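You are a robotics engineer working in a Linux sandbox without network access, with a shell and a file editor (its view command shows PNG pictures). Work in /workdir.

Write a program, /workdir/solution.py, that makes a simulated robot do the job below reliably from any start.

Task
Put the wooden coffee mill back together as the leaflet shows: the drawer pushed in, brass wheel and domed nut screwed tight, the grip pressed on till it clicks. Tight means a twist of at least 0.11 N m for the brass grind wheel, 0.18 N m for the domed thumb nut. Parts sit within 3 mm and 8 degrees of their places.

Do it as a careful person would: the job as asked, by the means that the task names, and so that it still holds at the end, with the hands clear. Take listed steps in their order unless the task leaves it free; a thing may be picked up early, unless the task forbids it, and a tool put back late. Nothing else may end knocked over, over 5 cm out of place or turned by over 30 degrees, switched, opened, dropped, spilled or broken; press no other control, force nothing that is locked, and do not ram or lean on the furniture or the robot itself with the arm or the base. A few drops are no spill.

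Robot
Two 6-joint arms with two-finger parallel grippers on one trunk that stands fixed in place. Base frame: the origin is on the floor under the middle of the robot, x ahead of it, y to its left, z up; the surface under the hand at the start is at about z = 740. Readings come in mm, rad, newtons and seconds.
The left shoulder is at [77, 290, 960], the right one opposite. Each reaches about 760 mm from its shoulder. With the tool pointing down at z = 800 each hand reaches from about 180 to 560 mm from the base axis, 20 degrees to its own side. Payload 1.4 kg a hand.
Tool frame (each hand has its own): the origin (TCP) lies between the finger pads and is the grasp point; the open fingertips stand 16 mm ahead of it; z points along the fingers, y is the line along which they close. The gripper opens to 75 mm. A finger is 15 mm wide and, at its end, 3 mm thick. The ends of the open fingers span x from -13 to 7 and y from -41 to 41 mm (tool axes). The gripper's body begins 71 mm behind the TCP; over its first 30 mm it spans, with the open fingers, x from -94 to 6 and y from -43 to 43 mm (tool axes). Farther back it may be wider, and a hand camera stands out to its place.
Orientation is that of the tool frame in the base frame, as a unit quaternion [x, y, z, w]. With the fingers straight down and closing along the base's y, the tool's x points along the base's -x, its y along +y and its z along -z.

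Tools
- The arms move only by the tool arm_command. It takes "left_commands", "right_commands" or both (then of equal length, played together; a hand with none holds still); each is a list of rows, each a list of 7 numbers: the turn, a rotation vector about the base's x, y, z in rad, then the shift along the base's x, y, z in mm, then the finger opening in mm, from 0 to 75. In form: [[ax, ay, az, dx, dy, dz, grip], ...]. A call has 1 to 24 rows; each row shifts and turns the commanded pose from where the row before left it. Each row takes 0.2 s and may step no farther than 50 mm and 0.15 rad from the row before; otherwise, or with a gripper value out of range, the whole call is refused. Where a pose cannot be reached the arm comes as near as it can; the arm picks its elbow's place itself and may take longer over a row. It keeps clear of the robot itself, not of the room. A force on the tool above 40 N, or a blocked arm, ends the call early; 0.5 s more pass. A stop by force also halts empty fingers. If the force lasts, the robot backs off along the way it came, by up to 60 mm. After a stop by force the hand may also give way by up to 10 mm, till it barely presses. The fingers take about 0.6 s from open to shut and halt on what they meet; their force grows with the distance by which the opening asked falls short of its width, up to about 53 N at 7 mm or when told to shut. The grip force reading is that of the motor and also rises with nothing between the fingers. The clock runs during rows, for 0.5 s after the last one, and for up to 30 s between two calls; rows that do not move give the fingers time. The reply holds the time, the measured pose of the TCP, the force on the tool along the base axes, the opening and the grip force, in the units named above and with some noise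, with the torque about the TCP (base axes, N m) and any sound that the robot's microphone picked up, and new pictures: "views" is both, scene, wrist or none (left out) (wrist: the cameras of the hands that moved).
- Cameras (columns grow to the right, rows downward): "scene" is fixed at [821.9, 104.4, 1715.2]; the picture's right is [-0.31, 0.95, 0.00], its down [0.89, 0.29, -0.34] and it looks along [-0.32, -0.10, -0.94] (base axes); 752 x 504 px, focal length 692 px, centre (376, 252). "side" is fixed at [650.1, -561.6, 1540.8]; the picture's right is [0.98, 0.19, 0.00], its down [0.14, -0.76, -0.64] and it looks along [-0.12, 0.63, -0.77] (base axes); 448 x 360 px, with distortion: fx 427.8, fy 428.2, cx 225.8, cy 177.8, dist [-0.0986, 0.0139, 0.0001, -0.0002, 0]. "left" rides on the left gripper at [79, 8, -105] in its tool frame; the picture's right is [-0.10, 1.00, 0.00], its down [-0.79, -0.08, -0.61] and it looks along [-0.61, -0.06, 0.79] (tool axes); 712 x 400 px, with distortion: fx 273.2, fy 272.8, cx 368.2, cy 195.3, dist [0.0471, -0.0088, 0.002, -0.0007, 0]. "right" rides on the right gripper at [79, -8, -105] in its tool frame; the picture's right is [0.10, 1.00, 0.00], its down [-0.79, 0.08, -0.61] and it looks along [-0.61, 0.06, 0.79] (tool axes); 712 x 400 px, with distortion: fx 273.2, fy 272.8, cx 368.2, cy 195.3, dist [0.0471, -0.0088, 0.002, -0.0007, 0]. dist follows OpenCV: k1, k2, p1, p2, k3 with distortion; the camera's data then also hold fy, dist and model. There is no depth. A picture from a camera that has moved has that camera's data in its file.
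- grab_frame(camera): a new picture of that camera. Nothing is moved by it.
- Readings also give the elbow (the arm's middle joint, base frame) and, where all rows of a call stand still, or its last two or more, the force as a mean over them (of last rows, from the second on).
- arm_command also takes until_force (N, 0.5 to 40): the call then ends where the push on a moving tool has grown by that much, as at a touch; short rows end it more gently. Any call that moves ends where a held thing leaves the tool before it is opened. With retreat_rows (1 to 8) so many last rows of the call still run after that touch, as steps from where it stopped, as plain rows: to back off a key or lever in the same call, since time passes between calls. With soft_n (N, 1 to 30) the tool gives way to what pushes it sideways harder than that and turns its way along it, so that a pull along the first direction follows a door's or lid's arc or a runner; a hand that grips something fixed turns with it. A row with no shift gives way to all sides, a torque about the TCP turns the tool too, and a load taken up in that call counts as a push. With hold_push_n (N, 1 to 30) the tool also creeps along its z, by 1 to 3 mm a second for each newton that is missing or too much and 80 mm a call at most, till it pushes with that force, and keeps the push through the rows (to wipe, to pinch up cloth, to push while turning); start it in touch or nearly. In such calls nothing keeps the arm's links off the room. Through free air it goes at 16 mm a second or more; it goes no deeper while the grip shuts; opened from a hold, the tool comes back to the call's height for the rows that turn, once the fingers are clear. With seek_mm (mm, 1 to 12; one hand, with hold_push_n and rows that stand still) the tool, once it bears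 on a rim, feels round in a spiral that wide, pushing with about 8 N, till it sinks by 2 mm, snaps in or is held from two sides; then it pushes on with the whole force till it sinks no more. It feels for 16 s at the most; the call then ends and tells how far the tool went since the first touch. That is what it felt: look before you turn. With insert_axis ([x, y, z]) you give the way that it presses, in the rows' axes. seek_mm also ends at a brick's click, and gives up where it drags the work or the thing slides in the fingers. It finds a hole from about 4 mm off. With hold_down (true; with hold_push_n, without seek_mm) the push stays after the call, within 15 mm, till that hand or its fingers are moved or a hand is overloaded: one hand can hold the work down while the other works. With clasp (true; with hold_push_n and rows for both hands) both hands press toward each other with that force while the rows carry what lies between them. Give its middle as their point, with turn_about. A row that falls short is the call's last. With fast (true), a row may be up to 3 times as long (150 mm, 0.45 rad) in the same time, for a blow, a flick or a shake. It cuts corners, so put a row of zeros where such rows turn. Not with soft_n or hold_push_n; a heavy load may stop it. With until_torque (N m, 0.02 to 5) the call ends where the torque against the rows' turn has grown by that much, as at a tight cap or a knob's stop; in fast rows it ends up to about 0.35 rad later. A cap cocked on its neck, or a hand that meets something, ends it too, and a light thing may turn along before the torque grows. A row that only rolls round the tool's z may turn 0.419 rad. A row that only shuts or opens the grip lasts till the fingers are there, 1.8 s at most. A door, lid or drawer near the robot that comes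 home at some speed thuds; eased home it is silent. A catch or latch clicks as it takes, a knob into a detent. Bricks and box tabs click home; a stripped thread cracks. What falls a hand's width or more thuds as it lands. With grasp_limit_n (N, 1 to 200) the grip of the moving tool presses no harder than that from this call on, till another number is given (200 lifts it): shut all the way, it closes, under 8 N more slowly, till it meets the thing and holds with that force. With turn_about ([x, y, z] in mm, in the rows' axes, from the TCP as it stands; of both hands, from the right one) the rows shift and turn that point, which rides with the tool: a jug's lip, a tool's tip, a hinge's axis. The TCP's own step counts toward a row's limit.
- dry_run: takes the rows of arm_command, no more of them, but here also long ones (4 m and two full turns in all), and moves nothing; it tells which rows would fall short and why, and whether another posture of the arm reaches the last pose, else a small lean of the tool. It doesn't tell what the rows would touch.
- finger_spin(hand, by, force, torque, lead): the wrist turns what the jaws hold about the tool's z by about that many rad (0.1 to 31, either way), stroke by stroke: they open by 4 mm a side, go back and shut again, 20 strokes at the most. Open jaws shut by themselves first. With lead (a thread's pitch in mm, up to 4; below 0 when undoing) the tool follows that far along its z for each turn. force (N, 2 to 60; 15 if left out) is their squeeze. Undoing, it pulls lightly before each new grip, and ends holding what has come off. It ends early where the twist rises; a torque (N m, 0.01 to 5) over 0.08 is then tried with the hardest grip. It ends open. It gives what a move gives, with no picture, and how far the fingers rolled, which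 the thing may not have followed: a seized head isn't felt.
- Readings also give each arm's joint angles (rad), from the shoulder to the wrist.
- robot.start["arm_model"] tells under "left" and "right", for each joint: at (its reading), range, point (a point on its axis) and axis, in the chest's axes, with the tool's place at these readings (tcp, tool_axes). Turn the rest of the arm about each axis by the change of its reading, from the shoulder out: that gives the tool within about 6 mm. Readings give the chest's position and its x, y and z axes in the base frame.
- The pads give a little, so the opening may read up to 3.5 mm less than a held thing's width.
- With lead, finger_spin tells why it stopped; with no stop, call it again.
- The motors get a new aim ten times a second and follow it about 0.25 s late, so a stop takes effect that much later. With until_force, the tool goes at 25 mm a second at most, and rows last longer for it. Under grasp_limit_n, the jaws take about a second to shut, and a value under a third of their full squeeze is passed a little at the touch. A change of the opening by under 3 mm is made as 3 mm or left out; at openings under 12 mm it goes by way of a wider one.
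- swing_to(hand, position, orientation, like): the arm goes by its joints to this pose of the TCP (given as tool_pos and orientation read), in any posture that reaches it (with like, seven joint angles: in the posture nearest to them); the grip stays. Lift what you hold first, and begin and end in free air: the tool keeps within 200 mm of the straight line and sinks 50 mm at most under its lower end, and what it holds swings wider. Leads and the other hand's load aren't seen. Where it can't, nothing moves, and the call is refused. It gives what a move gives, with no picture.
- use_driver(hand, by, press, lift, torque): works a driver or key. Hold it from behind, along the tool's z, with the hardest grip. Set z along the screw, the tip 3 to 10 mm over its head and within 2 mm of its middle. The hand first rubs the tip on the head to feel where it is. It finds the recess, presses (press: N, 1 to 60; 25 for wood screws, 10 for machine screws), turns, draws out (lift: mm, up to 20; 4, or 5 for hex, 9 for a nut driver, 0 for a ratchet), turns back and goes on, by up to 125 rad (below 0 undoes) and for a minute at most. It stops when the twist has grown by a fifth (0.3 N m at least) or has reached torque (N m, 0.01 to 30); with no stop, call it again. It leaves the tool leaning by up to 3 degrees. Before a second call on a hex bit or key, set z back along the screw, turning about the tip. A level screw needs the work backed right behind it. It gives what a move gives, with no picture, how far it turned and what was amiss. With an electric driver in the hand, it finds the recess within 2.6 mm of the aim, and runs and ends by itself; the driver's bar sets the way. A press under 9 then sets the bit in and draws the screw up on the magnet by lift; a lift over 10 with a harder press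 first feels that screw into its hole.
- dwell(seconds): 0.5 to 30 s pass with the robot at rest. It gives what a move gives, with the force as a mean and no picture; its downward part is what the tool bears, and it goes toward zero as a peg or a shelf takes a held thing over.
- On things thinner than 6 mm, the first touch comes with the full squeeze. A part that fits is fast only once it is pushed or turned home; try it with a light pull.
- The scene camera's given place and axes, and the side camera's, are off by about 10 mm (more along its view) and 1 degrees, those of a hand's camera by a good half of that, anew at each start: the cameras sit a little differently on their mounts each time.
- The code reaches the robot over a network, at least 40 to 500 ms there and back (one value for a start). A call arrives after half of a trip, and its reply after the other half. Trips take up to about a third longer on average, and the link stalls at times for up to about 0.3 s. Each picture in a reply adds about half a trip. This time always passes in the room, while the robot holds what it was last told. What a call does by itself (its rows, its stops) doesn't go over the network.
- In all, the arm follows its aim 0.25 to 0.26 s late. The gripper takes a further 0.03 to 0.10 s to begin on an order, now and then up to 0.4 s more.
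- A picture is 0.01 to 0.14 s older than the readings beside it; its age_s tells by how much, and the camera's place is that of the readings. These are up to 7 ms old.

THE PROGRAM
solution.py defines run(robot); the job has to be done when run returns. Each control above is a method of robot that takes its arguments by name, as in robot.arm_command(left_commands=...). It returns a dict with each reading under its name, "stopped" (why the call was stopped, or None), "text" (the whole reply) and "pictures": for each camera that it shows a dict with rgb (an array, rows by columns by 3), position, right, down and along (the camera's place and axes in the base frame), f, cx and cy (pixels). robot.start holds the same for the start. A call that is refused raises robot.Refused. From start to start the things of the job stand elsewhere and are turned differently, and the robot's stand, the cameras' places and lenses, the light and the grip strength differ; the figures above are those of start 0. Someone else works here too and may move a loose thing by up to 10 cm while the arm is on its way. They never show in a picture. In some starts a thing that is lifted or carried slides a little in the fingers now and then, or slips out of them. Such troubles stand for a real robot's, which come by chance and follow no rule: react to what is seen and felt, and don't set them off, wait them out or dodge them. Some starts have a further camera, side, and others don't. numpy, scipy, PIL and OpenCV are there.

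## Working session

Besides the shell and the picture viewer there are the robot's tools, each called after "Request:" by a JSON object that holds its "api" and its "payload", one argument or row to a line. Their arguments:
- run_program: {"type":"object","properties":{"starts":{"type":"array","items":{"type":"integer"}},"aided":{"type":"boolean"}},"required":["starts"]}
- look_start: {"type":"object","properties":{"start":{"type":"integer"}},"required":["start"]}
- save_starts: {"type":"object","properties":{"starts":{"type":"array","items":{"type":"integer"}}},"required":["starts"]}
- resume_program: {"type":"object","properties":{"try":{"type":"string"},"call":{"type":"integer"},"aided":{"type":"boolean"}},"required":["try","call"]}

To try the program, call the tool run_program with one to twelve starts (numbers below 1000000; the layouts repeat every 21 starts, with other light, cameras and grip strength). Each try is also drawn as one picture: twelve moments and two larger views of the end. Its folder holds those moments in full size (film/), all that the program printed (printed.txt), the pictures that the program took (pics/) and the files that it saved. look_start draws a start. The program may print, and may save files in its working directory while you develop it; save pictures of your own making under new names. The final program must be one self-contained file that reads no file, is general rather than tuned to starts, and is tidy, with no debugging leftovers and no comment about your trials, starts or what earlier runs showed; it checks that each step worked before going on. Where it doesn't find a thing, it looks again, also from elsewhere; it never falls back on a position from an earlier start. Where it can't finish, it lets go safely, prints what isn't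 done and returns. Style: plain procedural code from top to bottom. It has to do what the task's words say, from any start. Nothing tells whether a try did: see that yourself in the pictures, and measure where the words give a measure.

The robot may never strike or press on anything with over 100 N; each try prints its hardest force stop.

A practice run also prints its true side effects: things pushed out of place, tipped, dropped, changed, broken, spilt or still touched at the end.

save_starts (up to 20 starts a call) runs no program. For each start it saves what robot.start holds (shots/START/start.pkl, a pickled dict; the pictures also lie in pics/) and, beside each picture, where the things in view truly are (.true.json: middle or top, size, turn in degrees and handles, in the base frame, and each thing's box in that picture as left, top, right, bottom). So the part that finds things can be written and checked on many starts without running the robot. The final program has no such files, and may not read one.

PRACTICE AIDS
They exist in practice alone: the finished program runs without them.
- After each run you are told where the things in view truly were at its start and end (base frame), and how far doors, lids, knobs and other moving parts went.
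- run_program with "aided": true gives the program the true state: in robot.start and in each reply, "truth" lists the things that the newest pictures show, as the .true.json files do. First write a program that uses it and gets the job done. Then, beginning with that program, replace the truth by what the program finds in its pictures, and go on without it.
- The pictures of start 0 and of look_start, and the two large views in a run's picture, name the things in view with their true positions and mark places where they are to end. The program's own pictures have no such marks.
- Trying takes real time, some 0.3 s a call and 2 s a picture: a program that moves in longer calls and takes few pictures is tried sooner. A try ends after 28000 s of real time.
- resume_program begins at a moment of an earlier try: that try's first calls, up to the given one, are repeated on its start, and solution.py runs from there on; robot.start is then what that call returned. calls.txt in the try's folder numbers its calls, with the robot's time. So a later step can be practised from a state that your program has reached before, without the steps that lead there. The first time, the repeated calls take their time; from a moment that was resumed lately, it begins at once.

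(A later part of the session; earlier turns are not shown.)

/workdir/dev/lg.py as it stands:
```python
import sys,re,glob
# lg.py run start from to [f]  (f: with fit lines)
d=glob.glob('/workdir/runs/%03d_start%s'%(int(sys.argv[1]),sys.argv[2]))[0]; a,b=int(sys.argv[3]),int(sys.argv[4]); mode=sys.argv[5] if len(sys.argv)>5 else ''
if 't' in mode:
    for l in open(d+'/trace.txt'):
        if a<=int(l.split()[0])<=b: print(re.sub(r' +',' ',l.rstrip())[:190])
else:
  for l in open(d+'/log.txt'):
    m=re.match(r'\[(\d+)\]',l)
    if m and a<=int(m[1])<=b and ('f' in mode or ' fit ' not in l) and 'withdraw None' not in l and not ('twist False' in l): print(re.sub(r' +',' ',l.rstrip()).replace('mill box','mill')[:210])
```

```bash
cd /workdir/dev; python3 lg.py 54 35 585 615 f;  python3 lg.py 54 35 587 600 t; python3 lg.py 54 33 286 325 ; for s in 23 25 28 32 33 35 36 37 38 40; do echo "== $s"; grep -h "twist True\|strokes" /workdir/runs/054_start$s/log.txt | cut -c1-90; done
```

```text
[585] fit 1 mill 0.88/546 d[-0.2 -1.2 0. ] 0.4
[585] fit 1 grip 1.00/21 d[ 0. -0. 0.] 0.0
[585] take grip left hd -15 p 55 [746.3 126.5 740. ] lean 0 cpu 122
[588] fit 1 grip 0.91/109 d[ 0.6 -1.4 -0.7] 0.0
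[588] fit 1 grip 0.92/109 d[ 0.6 0.1 -0.7] 0.0
[594] unsettled [1.7 0.3 5.4]
[594] PRINT Trying again, as the fingers do not get down to the grip.
[597] fit 1 mill 0.88/571 d[-0.1 -0.3 0. ] 0.1
[597] fit 1 grip 1.00/20 d[-0.4 0.8 0. ] 0.0
[597] take grip left hd -15 p 55 [746.5 125.9 740. ] lean 0 cpu 123
[600] fit 1 grip 0.92/104 d[ 1. 0.6 -0.8] 0.0
[600] fit 1 grip 0.92/106 d[ 2.5 -0.8 -0.8] 0.0
[602] shut at [21.7 -0.8 25.4]
[604] took grip gap 27.2
[604] ease 132
[609] fit 2 mill 0.82/1146 d[ 1.4 1.4 -0.8] 0.6
[609] fit 2 mill 0.82/1144 d[-0. -0. -0.8] 0.6
[609] likeliest grip [0.8 0.4 0.2]
[609] fit 2 grip 0.72/147 d[-0. 0. -0.1] 0.7
[609] likeliest crank pin [-0. 0.1 -0. ]
[609] hold [ 77. 10.1 194.5] yaw -94.7 lean 0.9 tip [ 0. -0.]
[612] unsettled [-0.4 2.5 -2.3]
587 follow travel l 13 t 1519.0 [738.4 126.7 813.4] hd -15 p 55 lag [-1.3 0.2 1.7] 0.5 F [ 0.3 -0.1 -0.4] gap 43.2 0.0
589 follow glide l 13 t 1522.7 [739.4 126.6 778.4] hd -15 p 55 lag [-1.2 0.2 3.4] 0.5 F [-1.5 0.8 0.7] gap 43.2 0.1
590 follow glide l 11 t 1525.6 [737.7 126.2 772.3] hd -15 p 55 lag [-1.6 -0.6 2.6] 0.4 F [ 3.8 -0.6 0.1] gap 43.2 0.0
591 settle g l 7 t 1527.8 [739.7 128.1 771. ] hd -15 p 55 lag [-1.3 -0.2 2.5] 0.5 F [-1.6 0.4 0.3] gap 43.2 0.0
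592 settle g l 7 t 1529.9 [737.6 127.9 763.6] hd -15 p 54 lag [-3.3 0.8 -6.3] 0.7 F [ 1.3 -0.9 -0.3] gap 43.2 0.0
593 settle g l 8 t 1532.2 [739.6 127.6 773.2] hd -15 p 55 lag [-3.4 1.1 -5.3] 0.8 F [-1.2 -0.4 0.3] gap 43.2 0.1
594 settle g l 7 t 1534.3 [741.2 127.4 776.4] hd -15 p 55 lag [-2. 1.1 -1. ] 0.5 F [-1. -0.3 0. ] gap 43.2 0.1
595 follow travel l 18 t 1538.8 [ 720.3 115.9 1046. ] hd -13 p 71 lag [-0.2 2.3 -7.8] 0.9 F [ 0.4 -0.1 -0.6] gap 43.2 0.0
596 follow travel l 19 t 1543.3 [ 385.7 399.1 1018.5] hd -0 p 20 lag [-2. -0.2 -1.3] 0.4 F [-0.1 0. -0.7] gap 43.2 0.0
598 follow travel l 14 t 1547.8 [683.5 247.5 893.8] hd -10 p 44 lag [-54.2 122.5 77.8] 12.8 F [-4.1 0.9 -0.7] gap 43.2 0.0
599 follow travel l 13 t 1551.0 [738.8 130.3 815. ] hd -15 p 55 lag [-1.4 2.9 3.2] 0.3 F [0.8 0.8 0.2] gap 43.2 0.0
[287] seated hopper 0.6 [ 0.3 -0. 91.6] yaw -178.8 lean 0.2 TRUE hopper [ 0. 0. 91.] yaw 2.0 tilt 0 | mill [441. -10.] 80.0 0
[288] CK hopper call 288 t 577.4 cpu 88
[291] take brass wheel left hd -45 p 40 [405.8 123.5 740. ] lean 0 cpu 89
[293] PRINT Trying again, as the brass wheel is not where it was.
[295] overlook
[304] overlook
[313] cands brass wheel 1 | 0.42 0.94 [457. 132.] 0 | 0.21 0.46 [456. 135.] 90
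[313] cands brass wheel 8 | 0.59 0.92 [458. 132.] 0 | 0.45 0.92 [458. 132.] 0 | 0.26 0.43 [457. 136.] 90 | 0.21 0.53 [459. 133.] 90
[318] cands brass wheel 2 | 0.53 0.86 [458. 132.] 0 | 0.46 0.87 [458. 132.] 0 | 0.15 0.28 [451. 137.] 90
[319] examined brass wheel True [458.1 131.7 746.1] 0 TRUE [465.0, 132.0, 746.0] tilt 0 yaw 61.0
[319] take brass wheel left hd -35 p 40 [458.1 131.7 739.9] lean 0 cpu 96
== 23
[312]   strokes right [ 34.   90.1 -14.9]
[369]   twist True TRUE brass wheel [  0.  -0. 141.] yaw 49.0 tilt 0 | mill [451.  -8.] 74
[374]   twist True TRUE brass wheel [ -0.   0. 141.] yaw 49.0 tilt 0 | mill [450.  -9.] 73
[482]   strokes left [ 34.   13.7 -91.3]
[551]   twist True TRUE domed nut [ -0.   0. 177.] yaw 26.0 tilt 0 | mill [450.  -9.] 73.0
[557]   twist True TRUE domed nut [ -0.   0. 177.] yaw 25.0 tilt 0 | mill [450.  -9.] 73.0
== 25
[369]   strokes left [ 34.   17.6 -87.4]
[424]   twist True TRUE brass wheel [  0.   0. 141.] yaw 71.0 tilt 0 | mill [462.   7.] 94
[429]   twist True TRUE brass wheel [  0.   0. 141.] yaw 71.0 tilt 0 | mill [462.   7.] 94
[529]   strokes right [ 34.   91.6 -13.4]
[598]   strokes right [ 34.   87.7 -17.3]
[608]   twist True TRUE domed nut [  0.   0. 177.] yaw 19.0 tilt 0 | mill [462.   7.] 93.0
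[614]   twist True TRUE domed nut [  0.   0. 177.] yaw 19.0 tilt 0 | mill [462.   7.] 93.0
== 28
[362]   strokes right [ 34.   86.3 -18.7]
[428]   strokes right [ 34.   87.2 -17.8]
[438]   twist True TRUE brass wheel [  0.   0. 141.] yaw -1.0 tilt 0 | mill [469.  -8.] 10
[443]   twist True TRUE brass wheel [  0.   0. 141.] yaw -1.0 tilt 0 | mill [469.  -8.] 10
[548]   strokes right [ 34.   88.9 -16.1]
[606]   twist True TRUE domed nut [  0.   0. 177.] yaw 25.0 tilt 0 | mill [469.  -8.] 101.
[612]   twist True TRUE domed nut [  0.   0. 177.] yaw 25.0 tilt 0 | mill [469.  -8.] 101.
== 32
[323]   strokes right [ 34.   85.9 -19.1]
[378]   twist True TRUE brass wheel [  0.   0. 141.] yaw 81.0 tilt 0 | mill [481. -34.] 76
[383]   twist True TRUE brass wheel [  0.   0. 141.] yaw 81.0 tilt 0 | mill [481. -34.] 76
[486]   strokes right [ 34.  86. -19.]
[549]   twist True TRUE domed nut [  0.   0. 177.] yaw 62.0 tilt 0 | mill [481. -34.] 76.0
[555]   twist True TRUE domed nut [  0.   0. 177.] yaw 62.0 tilt 0 | mill [481. -34.] 76.0
== 33
[352]   strokes right [ 34.   90.3 -14.7]
[409]   twist True TRUE brass wheel [  0.   0. 141.] yaw 13.0 tilt 0 | mill [441. -10.] 80
[414]   twist True TRUE brass wheel [  0.   0. 141.] yaw 12.0 tilt 0 | mill [441. -10.] 80
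[545]   strokes right [ 34.   89.4 -15.6]
[602]   twist True TRUE domed nut [  0.   0. 177.] yaw 17.0 tilt 0 | mill [440. -10.] 80.0
[608]   twist True TRUE domed nut [  0.   0. 177.] yaw 15.0 tilt 0 | mill [440. -10.] 80.0
== 35
[336]   strokes right [ 34.   89.3 -15.7]
[391]   twist True TRUE brass wheel [ -0.   0. 141.] yaw 71.0 tilt 0 | mill [443.  -7.] 80
[396]   twist True TRUE brass wheel [ -0.   0. 141.] yaw 71.0 tilt 0 | mill [443.  -7.] 80
[509]   strokes right [ 34.   88.5 -16.5]
[566]   twist True TRUE domed nut [  0.   0. 177.] yaw 76.0 tilt 0 | mill [443.  -7.] 79.0
[572]   twist True TRUE domed nut [  0.   0. 177.] yaw 74.0 tilt 0 | mill [443.  -7.] 79.0
== 36
[338]   strokes right [ 34.  89. -16.]
[393]   twist True TRUE brass wheel [ -0.   0. 141.] yaw 22.0 tilt 0 | mill [461.   0.] 10
[398]   twist True TRUE brass wheel [ -0.   0. 141.] yaw 22.0 tilt 0 | mill [461.  -1.] 10
[509]   strokes right [ 34.   88.7 -16.3]
[569]   twist True TRUE domed nut [ -0.   0. 177.] yaw 9.0 tilt 0 | mill [461.  -1.] 104.0
[575]   twist True TRUE domed nut [ -0.   0. 177.] yaw 9.0 tilt 0 | mill [461.  -1.] 104.0
== 37
[298]   strokes right [ 34.   89.1 -15.9]
[355]   twist True TRUE brass wheel [  0.  -0. 141.] yaw 42.0 tilt 0 | mill [464.   1.] 79
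[360]   twist True TRUE brass wheel [  0.   0. 141.] yaw 42.0 tilt 0 | mill [464.   0.] 78
[468]   strokes right [ 34.   87.9 -17.1]
[525]   twist True TRUE domed nut [  0.   0. 177.] yaw -13.0 tilt 0 | mill [463.   0.] 78.
[531]   twist True TRUE domed nut [  0.   0. 177.] yaw -16.0 tilt 0 | mill [463.   0.] 78.
== 38
[314]   strokes left [ 34.   16.5 -88.5]
[378]   strokes left [ 34.   16.1 -88.9]
[388]   twist True TRUE brass wheel [  0.   0. 141.] yaw 76.0 tilt 0 | mill [444.  -1.] 76
[393]   twist True TRUE brass wheel [  0.   0. 141.] yaw 75.0 tilt 0 | mill [444.  -1.] 76
[492]   strokes left [ 34.   16.2 -88.8]
[559]   twist True TRUE domed nut [  0.  -0. 177.] yaw 43.0 tilt 0 | mill [444.  -1.] 75.0
[569]   twist True TRUE domed nut [  0.  -0. 177.] yaw 37.0 tilt 0 | mill [444.  -1.] 75.0
[575]   twist True TRUE domed nut [  0.  -0. 177.] yaw 27.0 tilt 0 | mill [444.  -1.] 75.0
== 40
[370]   strokes left [ 34.   14.9 -90.1]
[423]   twist True TRUE brass wheel [  0.   0. 141.] yaw 38.0 tilt 0 | mill [464.   3.] 96
[428]   twist True TRUE brass wheel [  0.   0. 141.] yaw 38.0 tilt 0 | mill [464.   3.] 96
[529]   strokes right [ 34.   89.9 -15.1]
[595]   twist True TRUE domed nut [ -0.   0. 177.] yaw -13.0 tilt 0 | mill [464.   3.] 95.
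[601]   twist True TRUE domed nut [ -0.   0. 177.] yaw -13.0 tilt 0 | mill [464.   3.] 95.
```

```bash
cd /workdir/dev; diff <(sed -n '/screwing and pressing/,$p' p_bak50/9_act.py) <(sed -n '/screwing and pressing/,$p' p/9_act.py); diff <(sed -n '/screwing and pressing/,$p' p_bak47/9_act.py) <(sed -n '/screwing and pressing/,$p' p_bak50/9_act.py); grep -c "left the tool" /workdir/runs/04[5-9]*/log.txt /workdir/runs/05*/log.txt | grep -v ":0"; grep -n "slid off" /workdir/runs/053*/log.txt; grep -n "^GRASP" -A1 p_bak47/6_handle.py p_bak50/6_handle.py; diff <(sed -n '/^def grasp_pose/,/^def tool_for/p' p_bak50/6_handle.py) <(sed -n '/^def grasp_pose/,/^def tool_for/p' p/6_handle.py)
```

```text
0a1,95
> # ---------------------------------------------------------------- screwing and pressing
> 
> def stroke(name, headings, pitch):
>     """Tool poses round a part on the spindle, from one heading in the room to another."""
>     return grasp_pose(name, seat_pose(name, height_of(name) + 1), np.linspace(*headings, 30) - yaw_of(WORLD[MILL]), pitch)
> 
> 
> def widest_stroke(name):
>     """The hand that best turns a part on the spindle, its pitch and the two headings between which it does."""
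>     seat, choices = seat_pose(name, HOME[name] + 1), []
>     for hand in SIDE:
>         cramped = range_left(hand, link_joints(hand, grasp_pose(name, seat, HEADINGS, PITCHES))) < 0.15
>         easy = ease_of(hand, name, seat, (0, 12, 45)) - 1000 * cramped
>         for steps in range(8, 22):
>             span = np.min([np.roll(easy, step, axis=1) for step in range(steps + 1)], axis=0) - 100 * abs(PITCHES - 0.6) + 4 * steps
>             row, column = np.unravel_index(span.argmax(), span.shape)
>             first = wrapped(HEADINGS[row, column] + yaw_of(WORLD[MILL]))
>             choices.append((span.max(), hand, PITCHES[row, column], first, first - steps * HEADINGS[0, 1]))
>     if max(choices)[0] < 0:
>         raise Trouble(f"no hand has room to turn the {name}")
>     return max(choices)[1:]
> 
> 
> def twist(hand, name):
>     """Turns the gripped part slowly with the hardest grip; returns whether its twist stopped the hand."""
>     shut_on(hand, name, WIDTH[name])
>     aims = [swung(ARM[hand]["aim"], WORLD[SPINDLE][:3, 3], -step * DEGREE) for step in range(1, 21)]
>     return "torque" in str(send(hand, aims, until_torque=TWIST[name]))
> 
> 
> def start_thread(hand):
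>     """Gives the held part its first turn on the thread, with a light push."""
>     park(OTHER[hand])
>     turning = np.array([swung(tool_now(hand), WORLD[SPINDLE][:3, 3], angle) for angle in np.linspace(0, -65 * DEGREE, 20)])
>     follow(hand, turning, push=np.r_[-2 * UP, 0, 0, 0])
>     ARM[hand]["load"] = None
> 
> 
> def screw_down(name):
>     """Runs a part down its thread with a grip that slips, and tightens it till it has stopped the hand twice in a row."""
>     hand, pitch, first, last = widest_stroke(name)
>     park(OTHER[hand])
>     travel(hand, shifted(stroke(name, (first, last), pitch)[15], 42 * UP), opening=WIDTH[name] + 12, rest=2)
>     find_seated([look(hand)], name)
>     glide(hand, stroke(name, (first, last), pitch)[15], 8)
>     stops = 0
>     for _ in range(50):
>         follow(hand, stroke(name, (heading_of(tool_now(hand)), first), pitch), opening=WIDTH[name] + 12)
>         near = height_of(name) < HOME[name] + 1.5
>         end = first - 20 * DEGREE if stops else last + 22 * DEGREE * near
>         follow(hand, stroke(name, (first, end), pitch), opening=0, grasp_limit_n=9)
>         if gap_of(hand) < WIDTH[name] - 6:
>             raise Trouble(f"the fingers have slid off the {name}")
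>         stops = stops + 1 if near and twist(hand, name) else 0
>         if stops == 2:
>             break
>         WORLD[name] = seat_pose(name, max(height_of(name) - THREAD_PITCH[name] * (first - end) / (2 * np.pi), HOME[name]))
>     rise_from(hand, name)
>     if stops < 2:
>         raise Trouble(f"the {name} does not get tight")
>     if name == NUT:
>         find_seated(both_views(hand) + [look("scene")], CRANK, 0)
> 
> 
> def press_grip():
>     """Presses on the grip with shut fingers, harder and harder, till it clicks."""
>     top = WORLD[GRIP][:3, 3] * [1, 1, 0] + (WORLD[MILL][2, 3] + HOME[GRIP] + GRIP_HEIGHT + 2) * UP
>     tools, choices = tool_pose(top, HEADINGS, PITCHES - 15 * DEGREE) @ upright(-CORNER), []
>     for hand in SIDE:
>         links, pressing = link_joints(hand, tools), aims_for(hand, tools, np.r_[-30 * UP, 0, 0, 0])
>         room = room_for(hand, tools, hand_balls(0), solids_but(GRIP), False)
>         left = np.minimum(range_left(hand, links), np.minimum(pressing - JOINT_LOW, JOINT_HIGH - pressing).min(-1))
>         merit = np.minimum(room, 15) + 100 * np.minimum(left, 0.25) - 40 * PITCHES - 30 * links[..., 4] ** 2 - 1000 * (room < 3)
>         choices.append((merit.max(), hand, tools[np.unravel_index(merit.argmax(), merit.shape)]))
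>     _, hand, tool = max(choices, key=lambda choice: choice[0])
>     park(OTHER[hand])
>     travel(hand, shifted(tool, 25 * UP), opening=0, grasp_limit_n=10)
>     glide(hand, shifted(tool, 5 * UP), 5)
>     settle(hand, shifted(tool, 4 * UP), 0.8, 1.5, 3)
>     glide(hand, tool, 3)
>     LINK["heard"] = ""
>     for force in (4, 9, 13, 16, 18, 20, 22, 24, 0):
>         if not (force and clicked()):
>             aims = np.linspace(unchain(hand, ARM[hand]["aim"]), aims_for(hand, tool, np.r_[-force * UP, 0, 0, 0]), 12)
>             send(hand, paced(hand, aims, 6 if force else 15), rest=2)
>     glide(hand, shifted(tool, 25 * UP), rest=2)
>     if not clicked():
>         raise Trouble("the grip does not click")
>     find_seated(both_views(hand), GRIP)
> 
> 
> def clicked():
>     return "snap" in LINK["heard"] or "click" in LINK["heard"]
> 
> 
/workdir/runs/047_start2/log.txt:2
/workdir/runs/047_start7/log.txt:2
/workdir/runs/049_start11/log.txt:6
/workdir/runs/049_start16/log.txt:6
/workdir/runs/049_start17/log.txt:2
/workdir/runs/049_start18/log.txt:2
/workdir/runs/049_start2/log.txt:2
/workdir/runs/053_start21/log.txt:2
/workdir/runs/053_start24/log.txt:4
/workdir/runs/053_start26/log.txt:2
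/workdir/runs/053_start34/log.txt:4
/workdir/runs/053_start39/log.txt:2
/workdir/runs/054_start25/log.txt:2
/workdir/runs/054_start28/log.txt:2
/workdir/runs/054_start38/log.txt:2
/workdir/runs/053_start24/log.txt:641:[775] PRINT Trying again, as the fingers have slid off the domed nut.
/workdir/runs/053_start24/log.txt:652:[792] PRINT Trying again, as the fingers have slid off the domed nut.
/workdir/runs/053_start29/log.txt:319:[380] PRINT Trying again, as the fingers have slid off the brass wheel.
0a1,11
> def grasp_pose(name, pose, heading, pitch):
>     """The tool's pose for taking a part that stands at this pose, with the heading counted from the part's own."""
>     point = np.where(np.expand_dims(pitch, -1) > STEEPEST, RIM, GRASP[name]) if name == DRAWER else GRASP[name]
>     tool = tool_pose(apply(pose, point), yaw_of(pose) + heading, pitch) @ upright(-CORNER)
>     if name in (MILL, DRAWER):
>         return tool
>     # Steep pads lie mostly ahead of their corner, flat ones behind it; a round part belongs in their middle.
>     return shifted(tool, np.expand_dims(-5 / np.tan(2 * pitch), -1) * level(yaw_of(pose) + heading))
> 
> 
> def tool_for(hand, pose):sed: can't read p_bak50/9_act.py: No such file or directory
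sed: can't read p_bak47/9_act.py: No such file or directory
sed: can't read p_bak50/9_act.py: No such file or directory
grep: p_bak47/6_handle.py: No such file or directory
grep: p_bak50/6_handle.py: No such file or directory
sed: can't read p_bak50/6_handle.py: No such file or directory
```

```bash
cd /workdir/dev; for f in /workdir/runs/04[79]*/log.txt /workdir/runs/053*/log.txt; do grep -A2 "\] STOP.*left the tool" $f | grep -v "^--" | grep -v "withdraw None" | sed "s|^|${f:14:12} |" | cut -c1-140 | grep -v "  fit"; done; ls p_bak47 p_bak50 p_bak53; python3 lg.py 53 24 765 795 t; python3 lg.py 53 29 372 382 t
```

```text
047_start2/l [255] PRINT    [255] STOP stopped in row 9 (right hand): the held thing left the tool; the commanded pose is now the measured o
047_start2/l [255] STOP stopped in row 9 (right hand): the held thing left the tool; the commanded pose is now the measured one
047_start2/l [255] EXTRA {'heard': 'thud'}
047_start2/l [255] PRINT Trying again, as the hopper slipped out of the fingers.
047_start7/l [230] PRINT    [230] STOP stopped in row 7 (right hand): the held thing left the tool; the commanded pose is now the measured o
047_start7/l [230] STOP stopped in row 7 (right hand): the held thing left the tool; the commanded pose is now the measured one
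047_start7/l [230] PRINT Trying again, as the sleeve slipped out of the fingers.
049_start11/ [314] PRINT    [314] STOP stopped in row 7 (right hand): the held thing left the tool; the commanded pose is now the measured o
049_start11/ [314] STOP stopped in row 7 (right hand): the held thing left the tool; the commanded pose is now the measured one
049_start11/ [314] PRINT Trying again, as the hopper slipped out of the fingers.
049_start11/ [347] PRINT    [347] STOP stopped in row 8 (right hand): the held thing left the tool; the commanded pose is now the measured o
049_start11/ [347] STOP stopped in row 8 (right hand): the held thing left the tool; the commanded pose is now the measured one
049_start11/ [347] PRINT Trying again, as the hopper slipped out of the fingers.
049_start11/ [417] PRINT    [417] STOP stopped in row 7 (left hand): the held thing left the tool; the commanded pose is now the measured on
049_start11/ [417] STOP stopped in row 7 (left hand): the held thing left the tool; the commanded pose is now the measured one
049_start11/ [417] PRINT Trying again, as the brass wheel slipped out of the fingers.
049_start16/ [210] PRINT    [210] STOP stopped in row 8 (right hand): the held thing left the tool; the commanded pose is now the measured o
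049_start16/ [210] STOP stopped in row 8 (right hand): the held thing left the tool; the commanded pose is now the measured one
049_start16/ [210] PRINT Trying again, as the sleeve slipped out of the fingers.
049_start16/ [277] PRINT    [277] STOP stopped in row 8 (right hand): the held thing left the tool; the commanded pose is now the measured o
049_start16/ [277] STOP stopped in row 8 (right hand): the held thing left the tool; the commanded pose is now the measured one
049_start16/ [277] PRINT Trying again, as the sleeve slipped out of the fingers.
049_start16/ [369] PRINT    [369] STOP stopped in row 4 (right hand): the held thing left the tool; the commanded pose is now the measured o
049_start16/ [369] STOP stopped in row 4 (right hand): the held thing left the tool; the commanded pose is now the measured one
049_start16/ [369] PRINT Trying again, as the hopper slipped out of the fingers.
049_start17/ [136] PRINT    [136] STOP stopped in row 6 (right hand): the held thing left the tool; the commanded pose is now the measured o
049_start17/ [136] STOP stopped in row 6 (right hand): the held thing left the tool; the commanded pose is now the measured one
049_start17/ [136] PRINT Trying again, as the cone burr slipped out of the fingers.
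049_start18/ [158] PRINT    [158] STOP stopped in row 7 (right hand): the held thing left the tool; the commanded pose is now the measured o
049_start18/ [158] STOP stopped in row 7 (right hand): the held thing left the tool; the commanded pose is now the measured one
049_start18/ [158] PRINT Trying again, as the cone burr slipped out of the fingers.
049_start2/l [434] PRINT    [434] STOP stopped in row 7 (left hand): the held thing left the tool; the commanded pose is now the measured on
049_start2/l [434] STOP stopped in row 7 (left hand): the held thing left the tool; the commanded pose is now the measured one
049_start2/l [434] EXTRA {'heard': 'thud'}
049_start2/l [434] PRINT Trying again, as the crank slipped out of the fingers.
053_start21/ [674] PRINT    [674] STOP stopped in row 3 (right hand): the held thing left the tool; the commanded pose is now the measured o
053_start21/ [674] STOP stopped in row 3 (right hand): the held thing left the tool; the commanded pose is now the measured one
053_start21/ [674] PRINT Trying again, as the domed nut slipped out of the fingers.
053_start24/ [659] PRINT    [659] STOP stopped in row 7 (left hand): the held thing left the tool; the commanded pose is now the measured on
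053_start24/ [659] STOP stopped in row 7 (left hand): the held thing left the tool; the commanded pose is now the measured one
053_start24/ [659] PRINT Trying again, as the domed nut slipped out of the fingers.
053_start24/ [775] PRINT    [775] STOP stopped in row 21 (right hand): the held thing left the tool; the commanded pose is now the measured 
053_start24/ [775] STOP stopped in row 21 (right hand): the held thing left the tool; the commanded pose is now the measured one
053_start24/ [775] PRINT Trying again, as the fingers have slid off the domed nut.
053_start26/ [263] PRINT    [263] STOP stopped in row 4 (right hand): the held thing left the tool; the commanded pose is now the measured o
053_start26/ [263] STOP stopped in row 4 (right hand): the held thing left the tool; the commanded pose is now the measured one
053_start26/ [263] PRINT Trying again, as the hopper slipped out of the fingers.
053_start34/ [283] PRINT    [283] STOP stopped in row 4 (right hand): the held thing left the tool; the commanded pose is now the measured o
053_start34/ [283] STOP stopped in row 4 (right hand): the held thing left the tool; the commanded pose is now the measured one
053_start34/ [283] PRINT Trying again, as the hopper slipped out of the fingers.
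053_start34/ [458] PRINT    [458] STOP stopped in row 8 (left hand): the held thing left the tool; the commanded pose is now the measured on
053_start34/ [458] STOP stopped in row 8 (left hand): the held thing left the tool; the commanded pose is now the measured one
053_start34/ [458] PRINT Trying again, as the lock ring slipped out of the fingers.
053_start39/ [165] PRINT    [165] STOP stopped in row 15 (right hand): the held thing left the tool; the commanded pose is now the measured 
053_start39/ [165] STOP stopped in row 15 (right hand): the held thing left the tool; the commanded pose is now the measured one
053_start39/ [165] EXTRA {'heard': 'thud'}
053_start39/ [165] PRINT Trying again, as the drawer slipped out of the fingers.
p_bak47:
0_head.py
1_kin.py
2_mesh.py
3_vision.py
4_calib.py
5_motion.py
6_survey.py
7_handle.py
8_act.py
9_find.py
A_job.py

p_bak50:
0_head.py
1_kin.py
2_mesh.py
3_vision.py
4_calib.py
5_motion.py
6_survey.py
7_handle.py
8_act.py
9_find.py
A_job.py

p_bak53:
0_head.py
1_kin.py
2_mesh.py
3_vision.py
4_calib.py
5_motion.py
6_handle.py
7_find.py
8_survey.py
9_act.py
A_job.py
765 follow screw_down r 21 t 2162.2 [490.5 -12.9 941.4] hd -16 p 39 lag [ 9.8 -2.4 2.4] 1.8 F [ 1.1 -1.3 -0.4] gap 24.8 8.9
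766 follow screw_down r 21 t 2167.6 [486.1 -16.2 939.9] hd 85 p 38 lag [0.2 1.6 1.1] 0.8 F [-0.6 -0.5 -0.6] gap 37.8 0.0
767 follow screw_down r 21 t 2173.5 [488.6 -12.7 940.7] hd -16 p 39 lag [ 8. -2.2 1.8] 1.8 F [ 0.9 -0.6 0.3] gap 25.2 10.2
768 follow screw_down r 21 t 2178.8 [485. -14.7 940.8] hd 85 p 37 lag [-0.3 2.2 2.3] 0.3 F [-1.6 -1.1 0.5] gap 38.0 0.1
769 follow screw_down r 21 t 2184.9 [488.9 -12.7 941.3] hd -16 p 39 lag [ 8.2 -2.2 2.7] 1.6 F [ 1.9 -1.9 -0.2] gap 25.6 10.1
770 follow screw_down r 21 t 2190.1 [485.4 -15.4 939.7] hd 85 p 38 lag [-0.1 1.9 1.5] 0.7 F [-0.9 0.2 -0.6] gap 37.6 0.1
771 follow screw_down r 21 t 2196.2 [488. -11.8 938. ] hd -16 p 39 lag [ 7.5 -1.7 -0.1] 1.5 F [ 0.8 -1.6 0.3] gap 25.0 9.6
772 follow screw_down r 21 t 2201.6 [485.7 -15.7 938.4] hd 85 p 38 lag [0. 1.8 0.5] 0.8 F [-0.5 0.4 0.2] gap 38.0 0.1
773 follow screw_down r 21 t 2207.6 [489.3 -12.5 937.8] hd -16 p 39 lag [ 8.8 -2.1 -0. ] 1.8 F [ 2.2 -0.2 -0.5] gap 25.0 5.9
774 follow screw_down r 21 t 2212.9 [485.7 -16.2 939.5] hd 85 p 38 lag [-0.1 1.4 1.9] 0.6 F [-1. -0.9 -0.6] gap 38.0 0.1
775 follow screw_down r 21 t 2219.3 [495.8 -14.2 950.4] hd -17 p 41 lag [15.2 -3.7 12.4] 4.3 F [ 1.4 -2.9 1.1] gap 4.8 0.7
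776 let_go withdraw r 2 t 2221.0 [496.6 -13.6 951.2] hd -17 p 41 lag [ 1.8 -1. 1. ] 0.5 F [-0.4 0.4 0.3] gap 32.0 0.0
777 follow glide r 12 t 2224.3 [496.6 -14.4 987.3] hd -17 p 41 lag [-0.2 -0.6 1.8] 0.1 F [-0.6 -0.2 -1.5] gap 32.0 0.0
778 follow travel r 17 t 2228.6 [ 388.6 -399.8 1018.7] hd 0 p 20 lag [ 0.7 -0.3 -1.1] 0.3 F [ 0.5 -0.9 0.4] gap 32.0 0.1
780 follow travel l 19 t 2234.5 [452.9 22. 989.8] hd -46 p 51 lag [1.8 0.2 1.7] 0.3 F [ 0.4 0.2 -0.1] gap 75.0 0.0
781 follow travel r 16 t 2239.0 [398.4 -99.2 993. ] hd 49 p 43 lag [ 1.3 -1.3 -1.3] 0.5 F [ 0.5 -0.3 0.3] gap 74.6 0.0
785 follow travel l 17 t 2246.1 [ 390.4 398.4 1019.3] hd -1 p 20 lag [ 1. -2.2 -3.3] 0.5 F [ 0.5 -0.4 0.9] gap 75.0 0.1
786 follow travel r 14 t 2249.8 [ 390.1 -401.3 1019.8] hd -0 p 20 lag [ 0.2 0.3 -0.1] 0.3 F [ 0.2 0.2 -0.2] gap 74.6 0.0
787 follow travel l 20 t 2255.4 [485.2 -8.6 978. ] hd -38 p 37 lag [-1.4 0.1 0. ] 0.2 F [-1.1 1.5 -0.7] gap 38.0 0.0
790 follow glide l 10 t 2259.9 [482.2 -8.3 932.9] hd -39 p 36 lag [-0.1 -0.3 -0.8] 0.2 F [1.1 0. 0.1] gap 38.0 0.1
791 follow screw_down l 14 t 2263.7 [480.9 -14.8 938. ] hd 13 p 37 lag [-0.5 -0.5 1.1] 0.3 F [-0.5 0.4 -0.5] gap 38.0 0.0
792 follow screw_down l 18 t 2269.2 [480.8 6.3 934. ] hd -64 p 34 lag [-5.5 10.7 -3.8] 3.0 F [1.4 2.4 2. ] gap 19.0 8.3
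793 let_go withdraw l 2 t 2270.7 [486.6 -3.9 935.9] hd -64 p 37 lag [ 0.6 1.7 -0.9] 0.7 F [-1.7 0.6 -0.5] gap 36.0 0.0
794 follow glide l 6 t 2272.8 [487.2 -5.3 970.3] hd -64 p 36 lag [ 0.7 -1.1 0.4] 0.2 F [-0.8 0. 0.4] gap 36.0 0.0
795 follow travel l 18 t 2277.2 [ 388. 397.9 1017.6] hd 0 p 19 lag [ 0.6 -1.8 -1.9] 0.3 F [ 0.4 -0.4 0.6] gap 36.0 0.1
372 follow travel l 18 t 829.6 [ 388.3 400.2 1019.2] hd 0 p 19 lag [ 0.9 -0.3 -0.5] 0.3 F [ 0.2 -0.5 0.3] gap 42.9 0.1
373 follow travel r 22 t 835.1 [529.2 53.8 992.7] hd 31 p 54 lag [-0.2 -0.3 1.3] 0.4 F [-1.2 -1.2 -0.3] gap 42.9 0.1
374 follow travel r 9 t 837.7 [505.9 -21.9 946.9] hd 28 p 39 lag [ 1.6 0.7 -2.3] 0.7 F [0.7 0.3 0.9] gap 42.9 0.1
377 follow glide r 4 t 840.2 [507.4 -22.3 944.1] hd 28 p 40 lag [ 0.9 -0.8 1.7] 0.6 F [-0.6 -0.2 -0.5] gap 42.9 0.1
378 follow screw_down r 14 t 843.8 [510.8 -23.7 943.5] hd 83 p 40 lag [-0.9 0.7 1. ] 0.5 F [-0.1 0.5 0.8] gap 42.9 0.1
379 follow screw_down r 14 t 849.8 [504. -19.9 941.3] hd 15 p 39 lag [-5.1 -1.2 -7.8] 37.6 F [0.9 0.6 0.8] gap 5.3 12.9
380 follow screw_down r 14 t 853.3 [505.5 -13.8 941.9] hd -22 p 39 lag [-0.9 1.3 -0.4] 1.0 F [-0.8 -0.1 1. ] gap 5.3 12.1
381 let_go withdraw r 7 t 855.7 [506. -13.9 941.3] hd -22 p 39 lag [-0.6 1.4 -1. ] 1.0 F [ 0.6 -0.3 -0.4] gap 31.4 0.1
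382 follow glide r 14 t 859.2 [500.8 -17.7 936.9] hd -22 p 36 lag [ 1.3 1.7 -2.7] 0.4 F [1.1 1.4 1.5] gap 31.4 0.2
```

```bash
cd /workdir/dev; grep -h "follow travel r" /workdir/runs/054_start25/trace.txt | awk '{print}' | sed 's/  */ /g' | cut -c1-120 | awk 'NR%4==1' | head -40; python3 lg.py 54 25 296 320 t; grep EXTRA /workdir/runs/054*/log.txt | cut -c1-200 | grep -v "snap\|click" | head -20
```

```text
4 follow travel r 7 t 9.0 [ 390.5 -400.9 1020. ] hd 0 p 20 lag [-1.5 -0.1 -0.2] 0.6 F [-0.5 0.2 -0.9] gap 74.9 0.0
47 follow travel r 9 t 83.4 [ 456. -204.4 830.3] hd 68 p 50 lag [-1.6 -0.4 -0.6] 0.5 F [-0.5 0.5 0. ] gap 74.9 0.1
55 follow travel r 11 t 95.8 [482.8 -53. 874. ] hd 86 p 39 jaw 9 lag [-0.2 -0.6 0.4] 0.4 F [1.1 0.6 0.4] gap 44.9 0.1
63 follow travel r 14 t 109.5 [394.8 -70.4 898.8] hd 94 p 15 lag [ 0.3 -1.5 -0.6] 0.6 F [2. 1.7 0.4] gap 19.9 0.1
71 follow travel r 12 t 122.9 [ 541.1 -196.5 901. ] hd 96 p 50 jaw -7 lag [-1.4 0.2 1.1] 0.2 F [-1.9 -0.4 -0.9] gap 74.5
92 follow travel r 18 t 222.2 [ 390.2 -399.1 1020.5] hd 1 p 20 lag [ 0.2 0.9 -2.1] 0.6 F [-0.4 1.4 -0.5] gap 74.9 0.0
122 follow travel r 14 t 267.9 [598.6 -47.6 814.9] hd 88 p 58 lag [0.4 0.7 2.3] 0.3 F [ 0.4 -0.2 0.3] gap 0.0 13.0
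158 follow travel r 13 t 353.0 [ 469.5 -330.3 1010.8] hd 40 p 24 lag [-1. -1.5 1. ] 0.5 F [-0.3 0.3 -0.8] gap 74.9 0.0
166 follow travel r 15 t 367.9 [ 389.9 -399.3 1019.3] hd 0 p 20 lag [ 0.5 1.5 -0.7] 0.5 F [-1.5 0.6 -0.3] gap 74.9 0.1
173 follow travel r 15 t 425.7 [ 686. -207.8 896.9] hd 23 p 46 lag [ -36.8 -154.5 88.1] 17.3 F [ 2.6 -0.1 -0.5] gap 32.0
208 follow travel r 10 t 497.9 [ 503.3 -188.1 989.6] hd 23 p 44 lag [-1. 0.2 -3.7] 0.3 F [-0.4 0.4 -0.7] gap 28.9 0.0
218 follow travel r 11 t 520.9 [473.5 -23.3 974.4] hd 41 p 50 lag [-3.4 -3.3 -6.5] 1.5 F [ 1.1 -0.4 -0.5] gap 42.5 55.6
257 follow travel r 20 t 592.6 [470.7 -1.3 979.6] hd 39 p 36 lag [ 0.8 -1.2 -4.2] 0.9 F [ 0.9 0.7 -0.4] gap 14.4 56.3
296 follow travel r 10 t 671.5 [ 508.8 -162.7 929.2] hd 77 p 39 jaw -8 lag [-3.7 -1.8 -7.7] 1.5 F [ 0.7 -0.4 -0.8] gap 1
339 follow travel r 15 t 765.1 [ 393.7 -405.1 1027.3] hd -0 p 20 lag [ 4.5 -2.9 4.6] 0.6 F [-0.2 0.7 0. ] gap 74.9 0.1
470 follow travel r 15 t 1156.8 [ 392.6 -405.1 1025.3] hd 0 p 20 lag [ 3. -2.2 5.3] 0.5 F [ 0.1 0.2 -0.2] gap 74.9 0.0
523 follow travel r 15 t 1252.4 [ 393.8 -404.3 1025.1] hd 0 p 20 lag [ 4.6 -2.2 2.4] 0.7 F [ 0.3 -0.8 -0.4] gap 74.9 0.2
598 follow travel r 14 t 1569.6 [ 391.9 -399.6 1017.4] hd -0 p 20 lag [ 1.8 1.2 -2.5] 0.3 F [-0.2 -0.8 0.2] gap 74.9 0.0
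641 follow travel r 19 t 1659.1 [396.3 -30.2 971.8] hd 61 p 51 lag [ 0.2 -1.6 -0.9] 0.5 F [ 0. -0.8 0.5] gap 74.9 0.2
296 follow travel r 10 t 671.5 [ 508.8 -162.7 929.2] hd 77 p 39 jaw -8 lag [-3.7 -1.8 -7.7] 1.5 F [ 0.7 -0.4 -0.8] gap 19.5 56.7
297 follow travel r 18 t 675.7 [ 475.5 -4.3 1016.3] hd 78 p 37 lag [-1.2 -2.7 -3.7] 0.9 F [-0.6 -0.7 -1.6] gap 19.5 56.0
298 follow glide r 6 t 677.5 [474.1 -3.5 999.9] hd 79 p 37 lag [-2.5 -2. -6.7] 1.6 F [-2.7 -1.3 -2.3] gap 19.5 55.8
299 follow travel l 18 t 682.1 [ 347.1 17.6 1019.4] hd -11 p 34 lag [-0.4 0.2 1.1] 0.5 F [0.1 1.2 0.6] gap 74.9 0.1
302 settle g r 5 t 685.3 [473.7 -4.7 991.7] hd 75 p 37 lag [-1.5 -2.7 -8.5] 1.6 F [ 1. 0.5 -1.3] gap 19.5 56.2
303 follow glide r 5 t 687.0 [474.2 -4.2 986.5] hd 74 p 37 lag [-1.4 -2.2 -7.9] 1.6 F [ 0.5 0.9 -1.3] gap 19.5 56.3
304 follow glide r 6 t 688.7 [473.9 -4.1 980.3] hd 74 p 37 lag [-1.7 -2.1 -7. ] 1.6 F [ 0.7 -0.7 -1.4] gap 19.5 55.7
305 follow glide r 7 t 690.8 [474.1 -4.2 969.2] hd 75 p 37 lag [-1.8 -2.3 -7.3] 1.5 F [ 0.7 0. -1.4] gap 19.5 56.0
306 follow glide r 6 t 692.5 [473.5 -4.7 959.9] hd 75 p 37 lag [-2.2 -2.9 -6.6] 1.5 F [-0.5 -0.2 -0.9] gap 19.5 56.1
307 follow glide r 7 t 694.5 [473.2 -4.1 948.2] hd 75 p 37 lag [-2.5 -2.6 -6.6] 1.2 F [ 0.2 0.8 -0.2] gap 19.5 56.1
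308 follow glide r 7 t 696.5 [473.7 -4. 941.6] hd 75 p 37 lag [-2.2 -2.2 -2.4] 1.0 F [-0.7 0.5 -1.7] gap 19.5 56.1
309 follow glide r 7 t 698.6 [473.9 -3.9 931.8] hd 75 p 37 lag [-2. -2.2 -1.8] 0.9 F [ 0.1 -0.3 -0.9] gap 19.5 56.2
310 follow glide r 6 t 700.4 [472.9 -4.1 921.4] hd 75 p 37 lag [-2.9 -2.5 -2.2] 1.0 F [ 0.1 0.4 -0.1] gap 19.5 56.2
311 follow glide r 6 t 702.2 [473.8 -4.5 911.4] hd 74 p 37 lag [-2.2 -2.6 -2.2] 1.1 F [ 1.1 0.3 -0.2] gap 19.5 56.2
312 follow glide r 7 t 704.2 [473.5 -4.6 900.3] hd 74 p 37 lag [-2.4 -3. -3.2] 1.1 F [ 0.3 0.5 -0.5] gap 19.5 55.8
313 follow glide r 7 t 706.2 [473.7 -4.5 894.1] hd 74 p 37 lag [-2.3 -3. 0.4] 1.2 F [ 0.3 -0.6 -1.1] gap 19.5 55.8
314 follow glide r 5 t 707.8 [473.7 -4.5 894.1] hd 74 p 37 lag [-2.3 -3. 5.3] 1.2 F [-0.8 0.1 -1.3] gap 19.5 55.7
315 follow feel_in r 19 t 712.2 [475.4 -6.7 891. ] hd 75 p 37 lag [-2.9 -4.4 -1.2] 1.5 F [-1.6 0.1 -0.9] gap 19.5 56.6
316 follow feel_in r 24 t 717.6 [475.7 -6.8 890.7] hd 75 p 38 lag [-2.7 -4.2 1.4] 1.1 F [ 0.2 -0.2 -1.1] gap 19.5 56.0
317 follow feel_in r 15 t 721.2 [476.3 -7.6 889.4] hd 76 p 38 lag [-2.3 -4.8 0.4] 1.7 F [-1.2 1.9 -2.9] gap 19.5 55.5
318 follow feel_in r 14 t 724.6 [476.2 -6.8 889. ] hd 75 p 37 lag [-2.2 -4.2 0.1] 1.6 F [-0.2 0.7 -2.2] gap 19.5 56.0
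320 let_go rise_from r 2 t 726.0 [478.4 -5.6 892. ] hd 75 p 38 lag [ 0. -3. 3.1] 1.1 F [-1.5 -0.1 1.7] gap 31.6 0.0
```

```bash
cd /workdir/runs/054_start25; ls | grep -v "^ov_\|^fit_" | head -30; sed -n 314,323p calls.txt | cut -c1-400; grep -h "joints allow\|out of reach" /workdir/runs/0[45]*/calls.txt /workdir/runs/0[0-9]*/printed.txt /workdir/runs/*/log.txt | cut -c1-400 | head
```

```text
calls.txt
ck_brass_wheel.pkl
ck_cal.pkl
ck_cone_burr.pkl
ck_crank.pkl
ck_domed_nut.pkl
ck_drawer.pkl
ck_grip.pkl
ck_hopper.pkl
ck_lock_ring.pkl
ck_ring_burr.pkl
ck_sleeve.pkl
film
film.png
log.txt
pics
printed.txt
solution.py
trace.txt
314 707.8 s arm_command
315 712.2 s arm_command
316 717.6 s arm_command
317 721.2 s arm_command
318 724.6 s arm_command
319 724.7 s grab_frame
320 726.0 s arm_command
321 728.4 s arm_command
322 728.5 s grab_frame
323 728.6 s grab_frame
dict_keys(['stopped', 'text', 'time_s', 'left_tool_pos', 'left_orientation', 'left_force', 'left_mean force', 'left_torque', 'left_finger_gap', 'left_grasp_force', 'left_joint angles', 'left_elbow', 'right_tool_pos', 'right_orientation', 'right_force', 'right_mean force', 'right_torque', 'right_finger_gap', 'right_grasp_force', 'right_joint angles', 'right_elbow', "left joints allow a turn about t
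left joints allow a turn about the tool's z of: [2.618, -1.571]
   [1] {'left hand out of reach, approached as far as the arm can': 'row 4 (row 4: joint 4 at its end (1 is at the shoulder); short by 8.0 mm and 0.0 rad)', "left joints allow a turn about the tool's z of": [1.571, -2.793]}
   [2] {'right hand out of reach, approached as far as the arm can': 'row 4 (row 4: joint 4 at its end (1 is at the shoulder); short by 9.0 mm and 0.0 rad)', "right joints allow a turn about the tool's z of": [2.793, -1.396]}
   [1] {'left hand out of reach, approached as far as the arm can': 'row 4 (row 4: joint 4 at its end (1 is at the shoulder); short by 15.0 mm and 0.0 rad)', "left joints allow a turn about the tool's z of": [2.618, -1.571]}
   [2] {'right hand out of reach, approached as far as the arm can': 'row 4 (row 4: joint 4 at its end (1 is at the shoulder); short by 9.0 mm and 0.0 rad)', "right joints allow a turn about the tool's z of": [2.793, -1.571]}
left joints allow a turn about the tool's z of: [0.524, 0.0]
left joints allow a turn about the tool's z of: [2.094, -2.094]
   [276] {'left hand out of reach, approached as far as the arm can': 'row 18 (row 18: the arm would meet the other arm; short by 1.0 mm and 0.07 rad)'}
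[384] EXTRA {'right hand out of reach, approached as far as the arm can': "row 5 (row 5: the arm can't take that pose from this posture; short by 7.0 mm and 0.052 rad)"}
```

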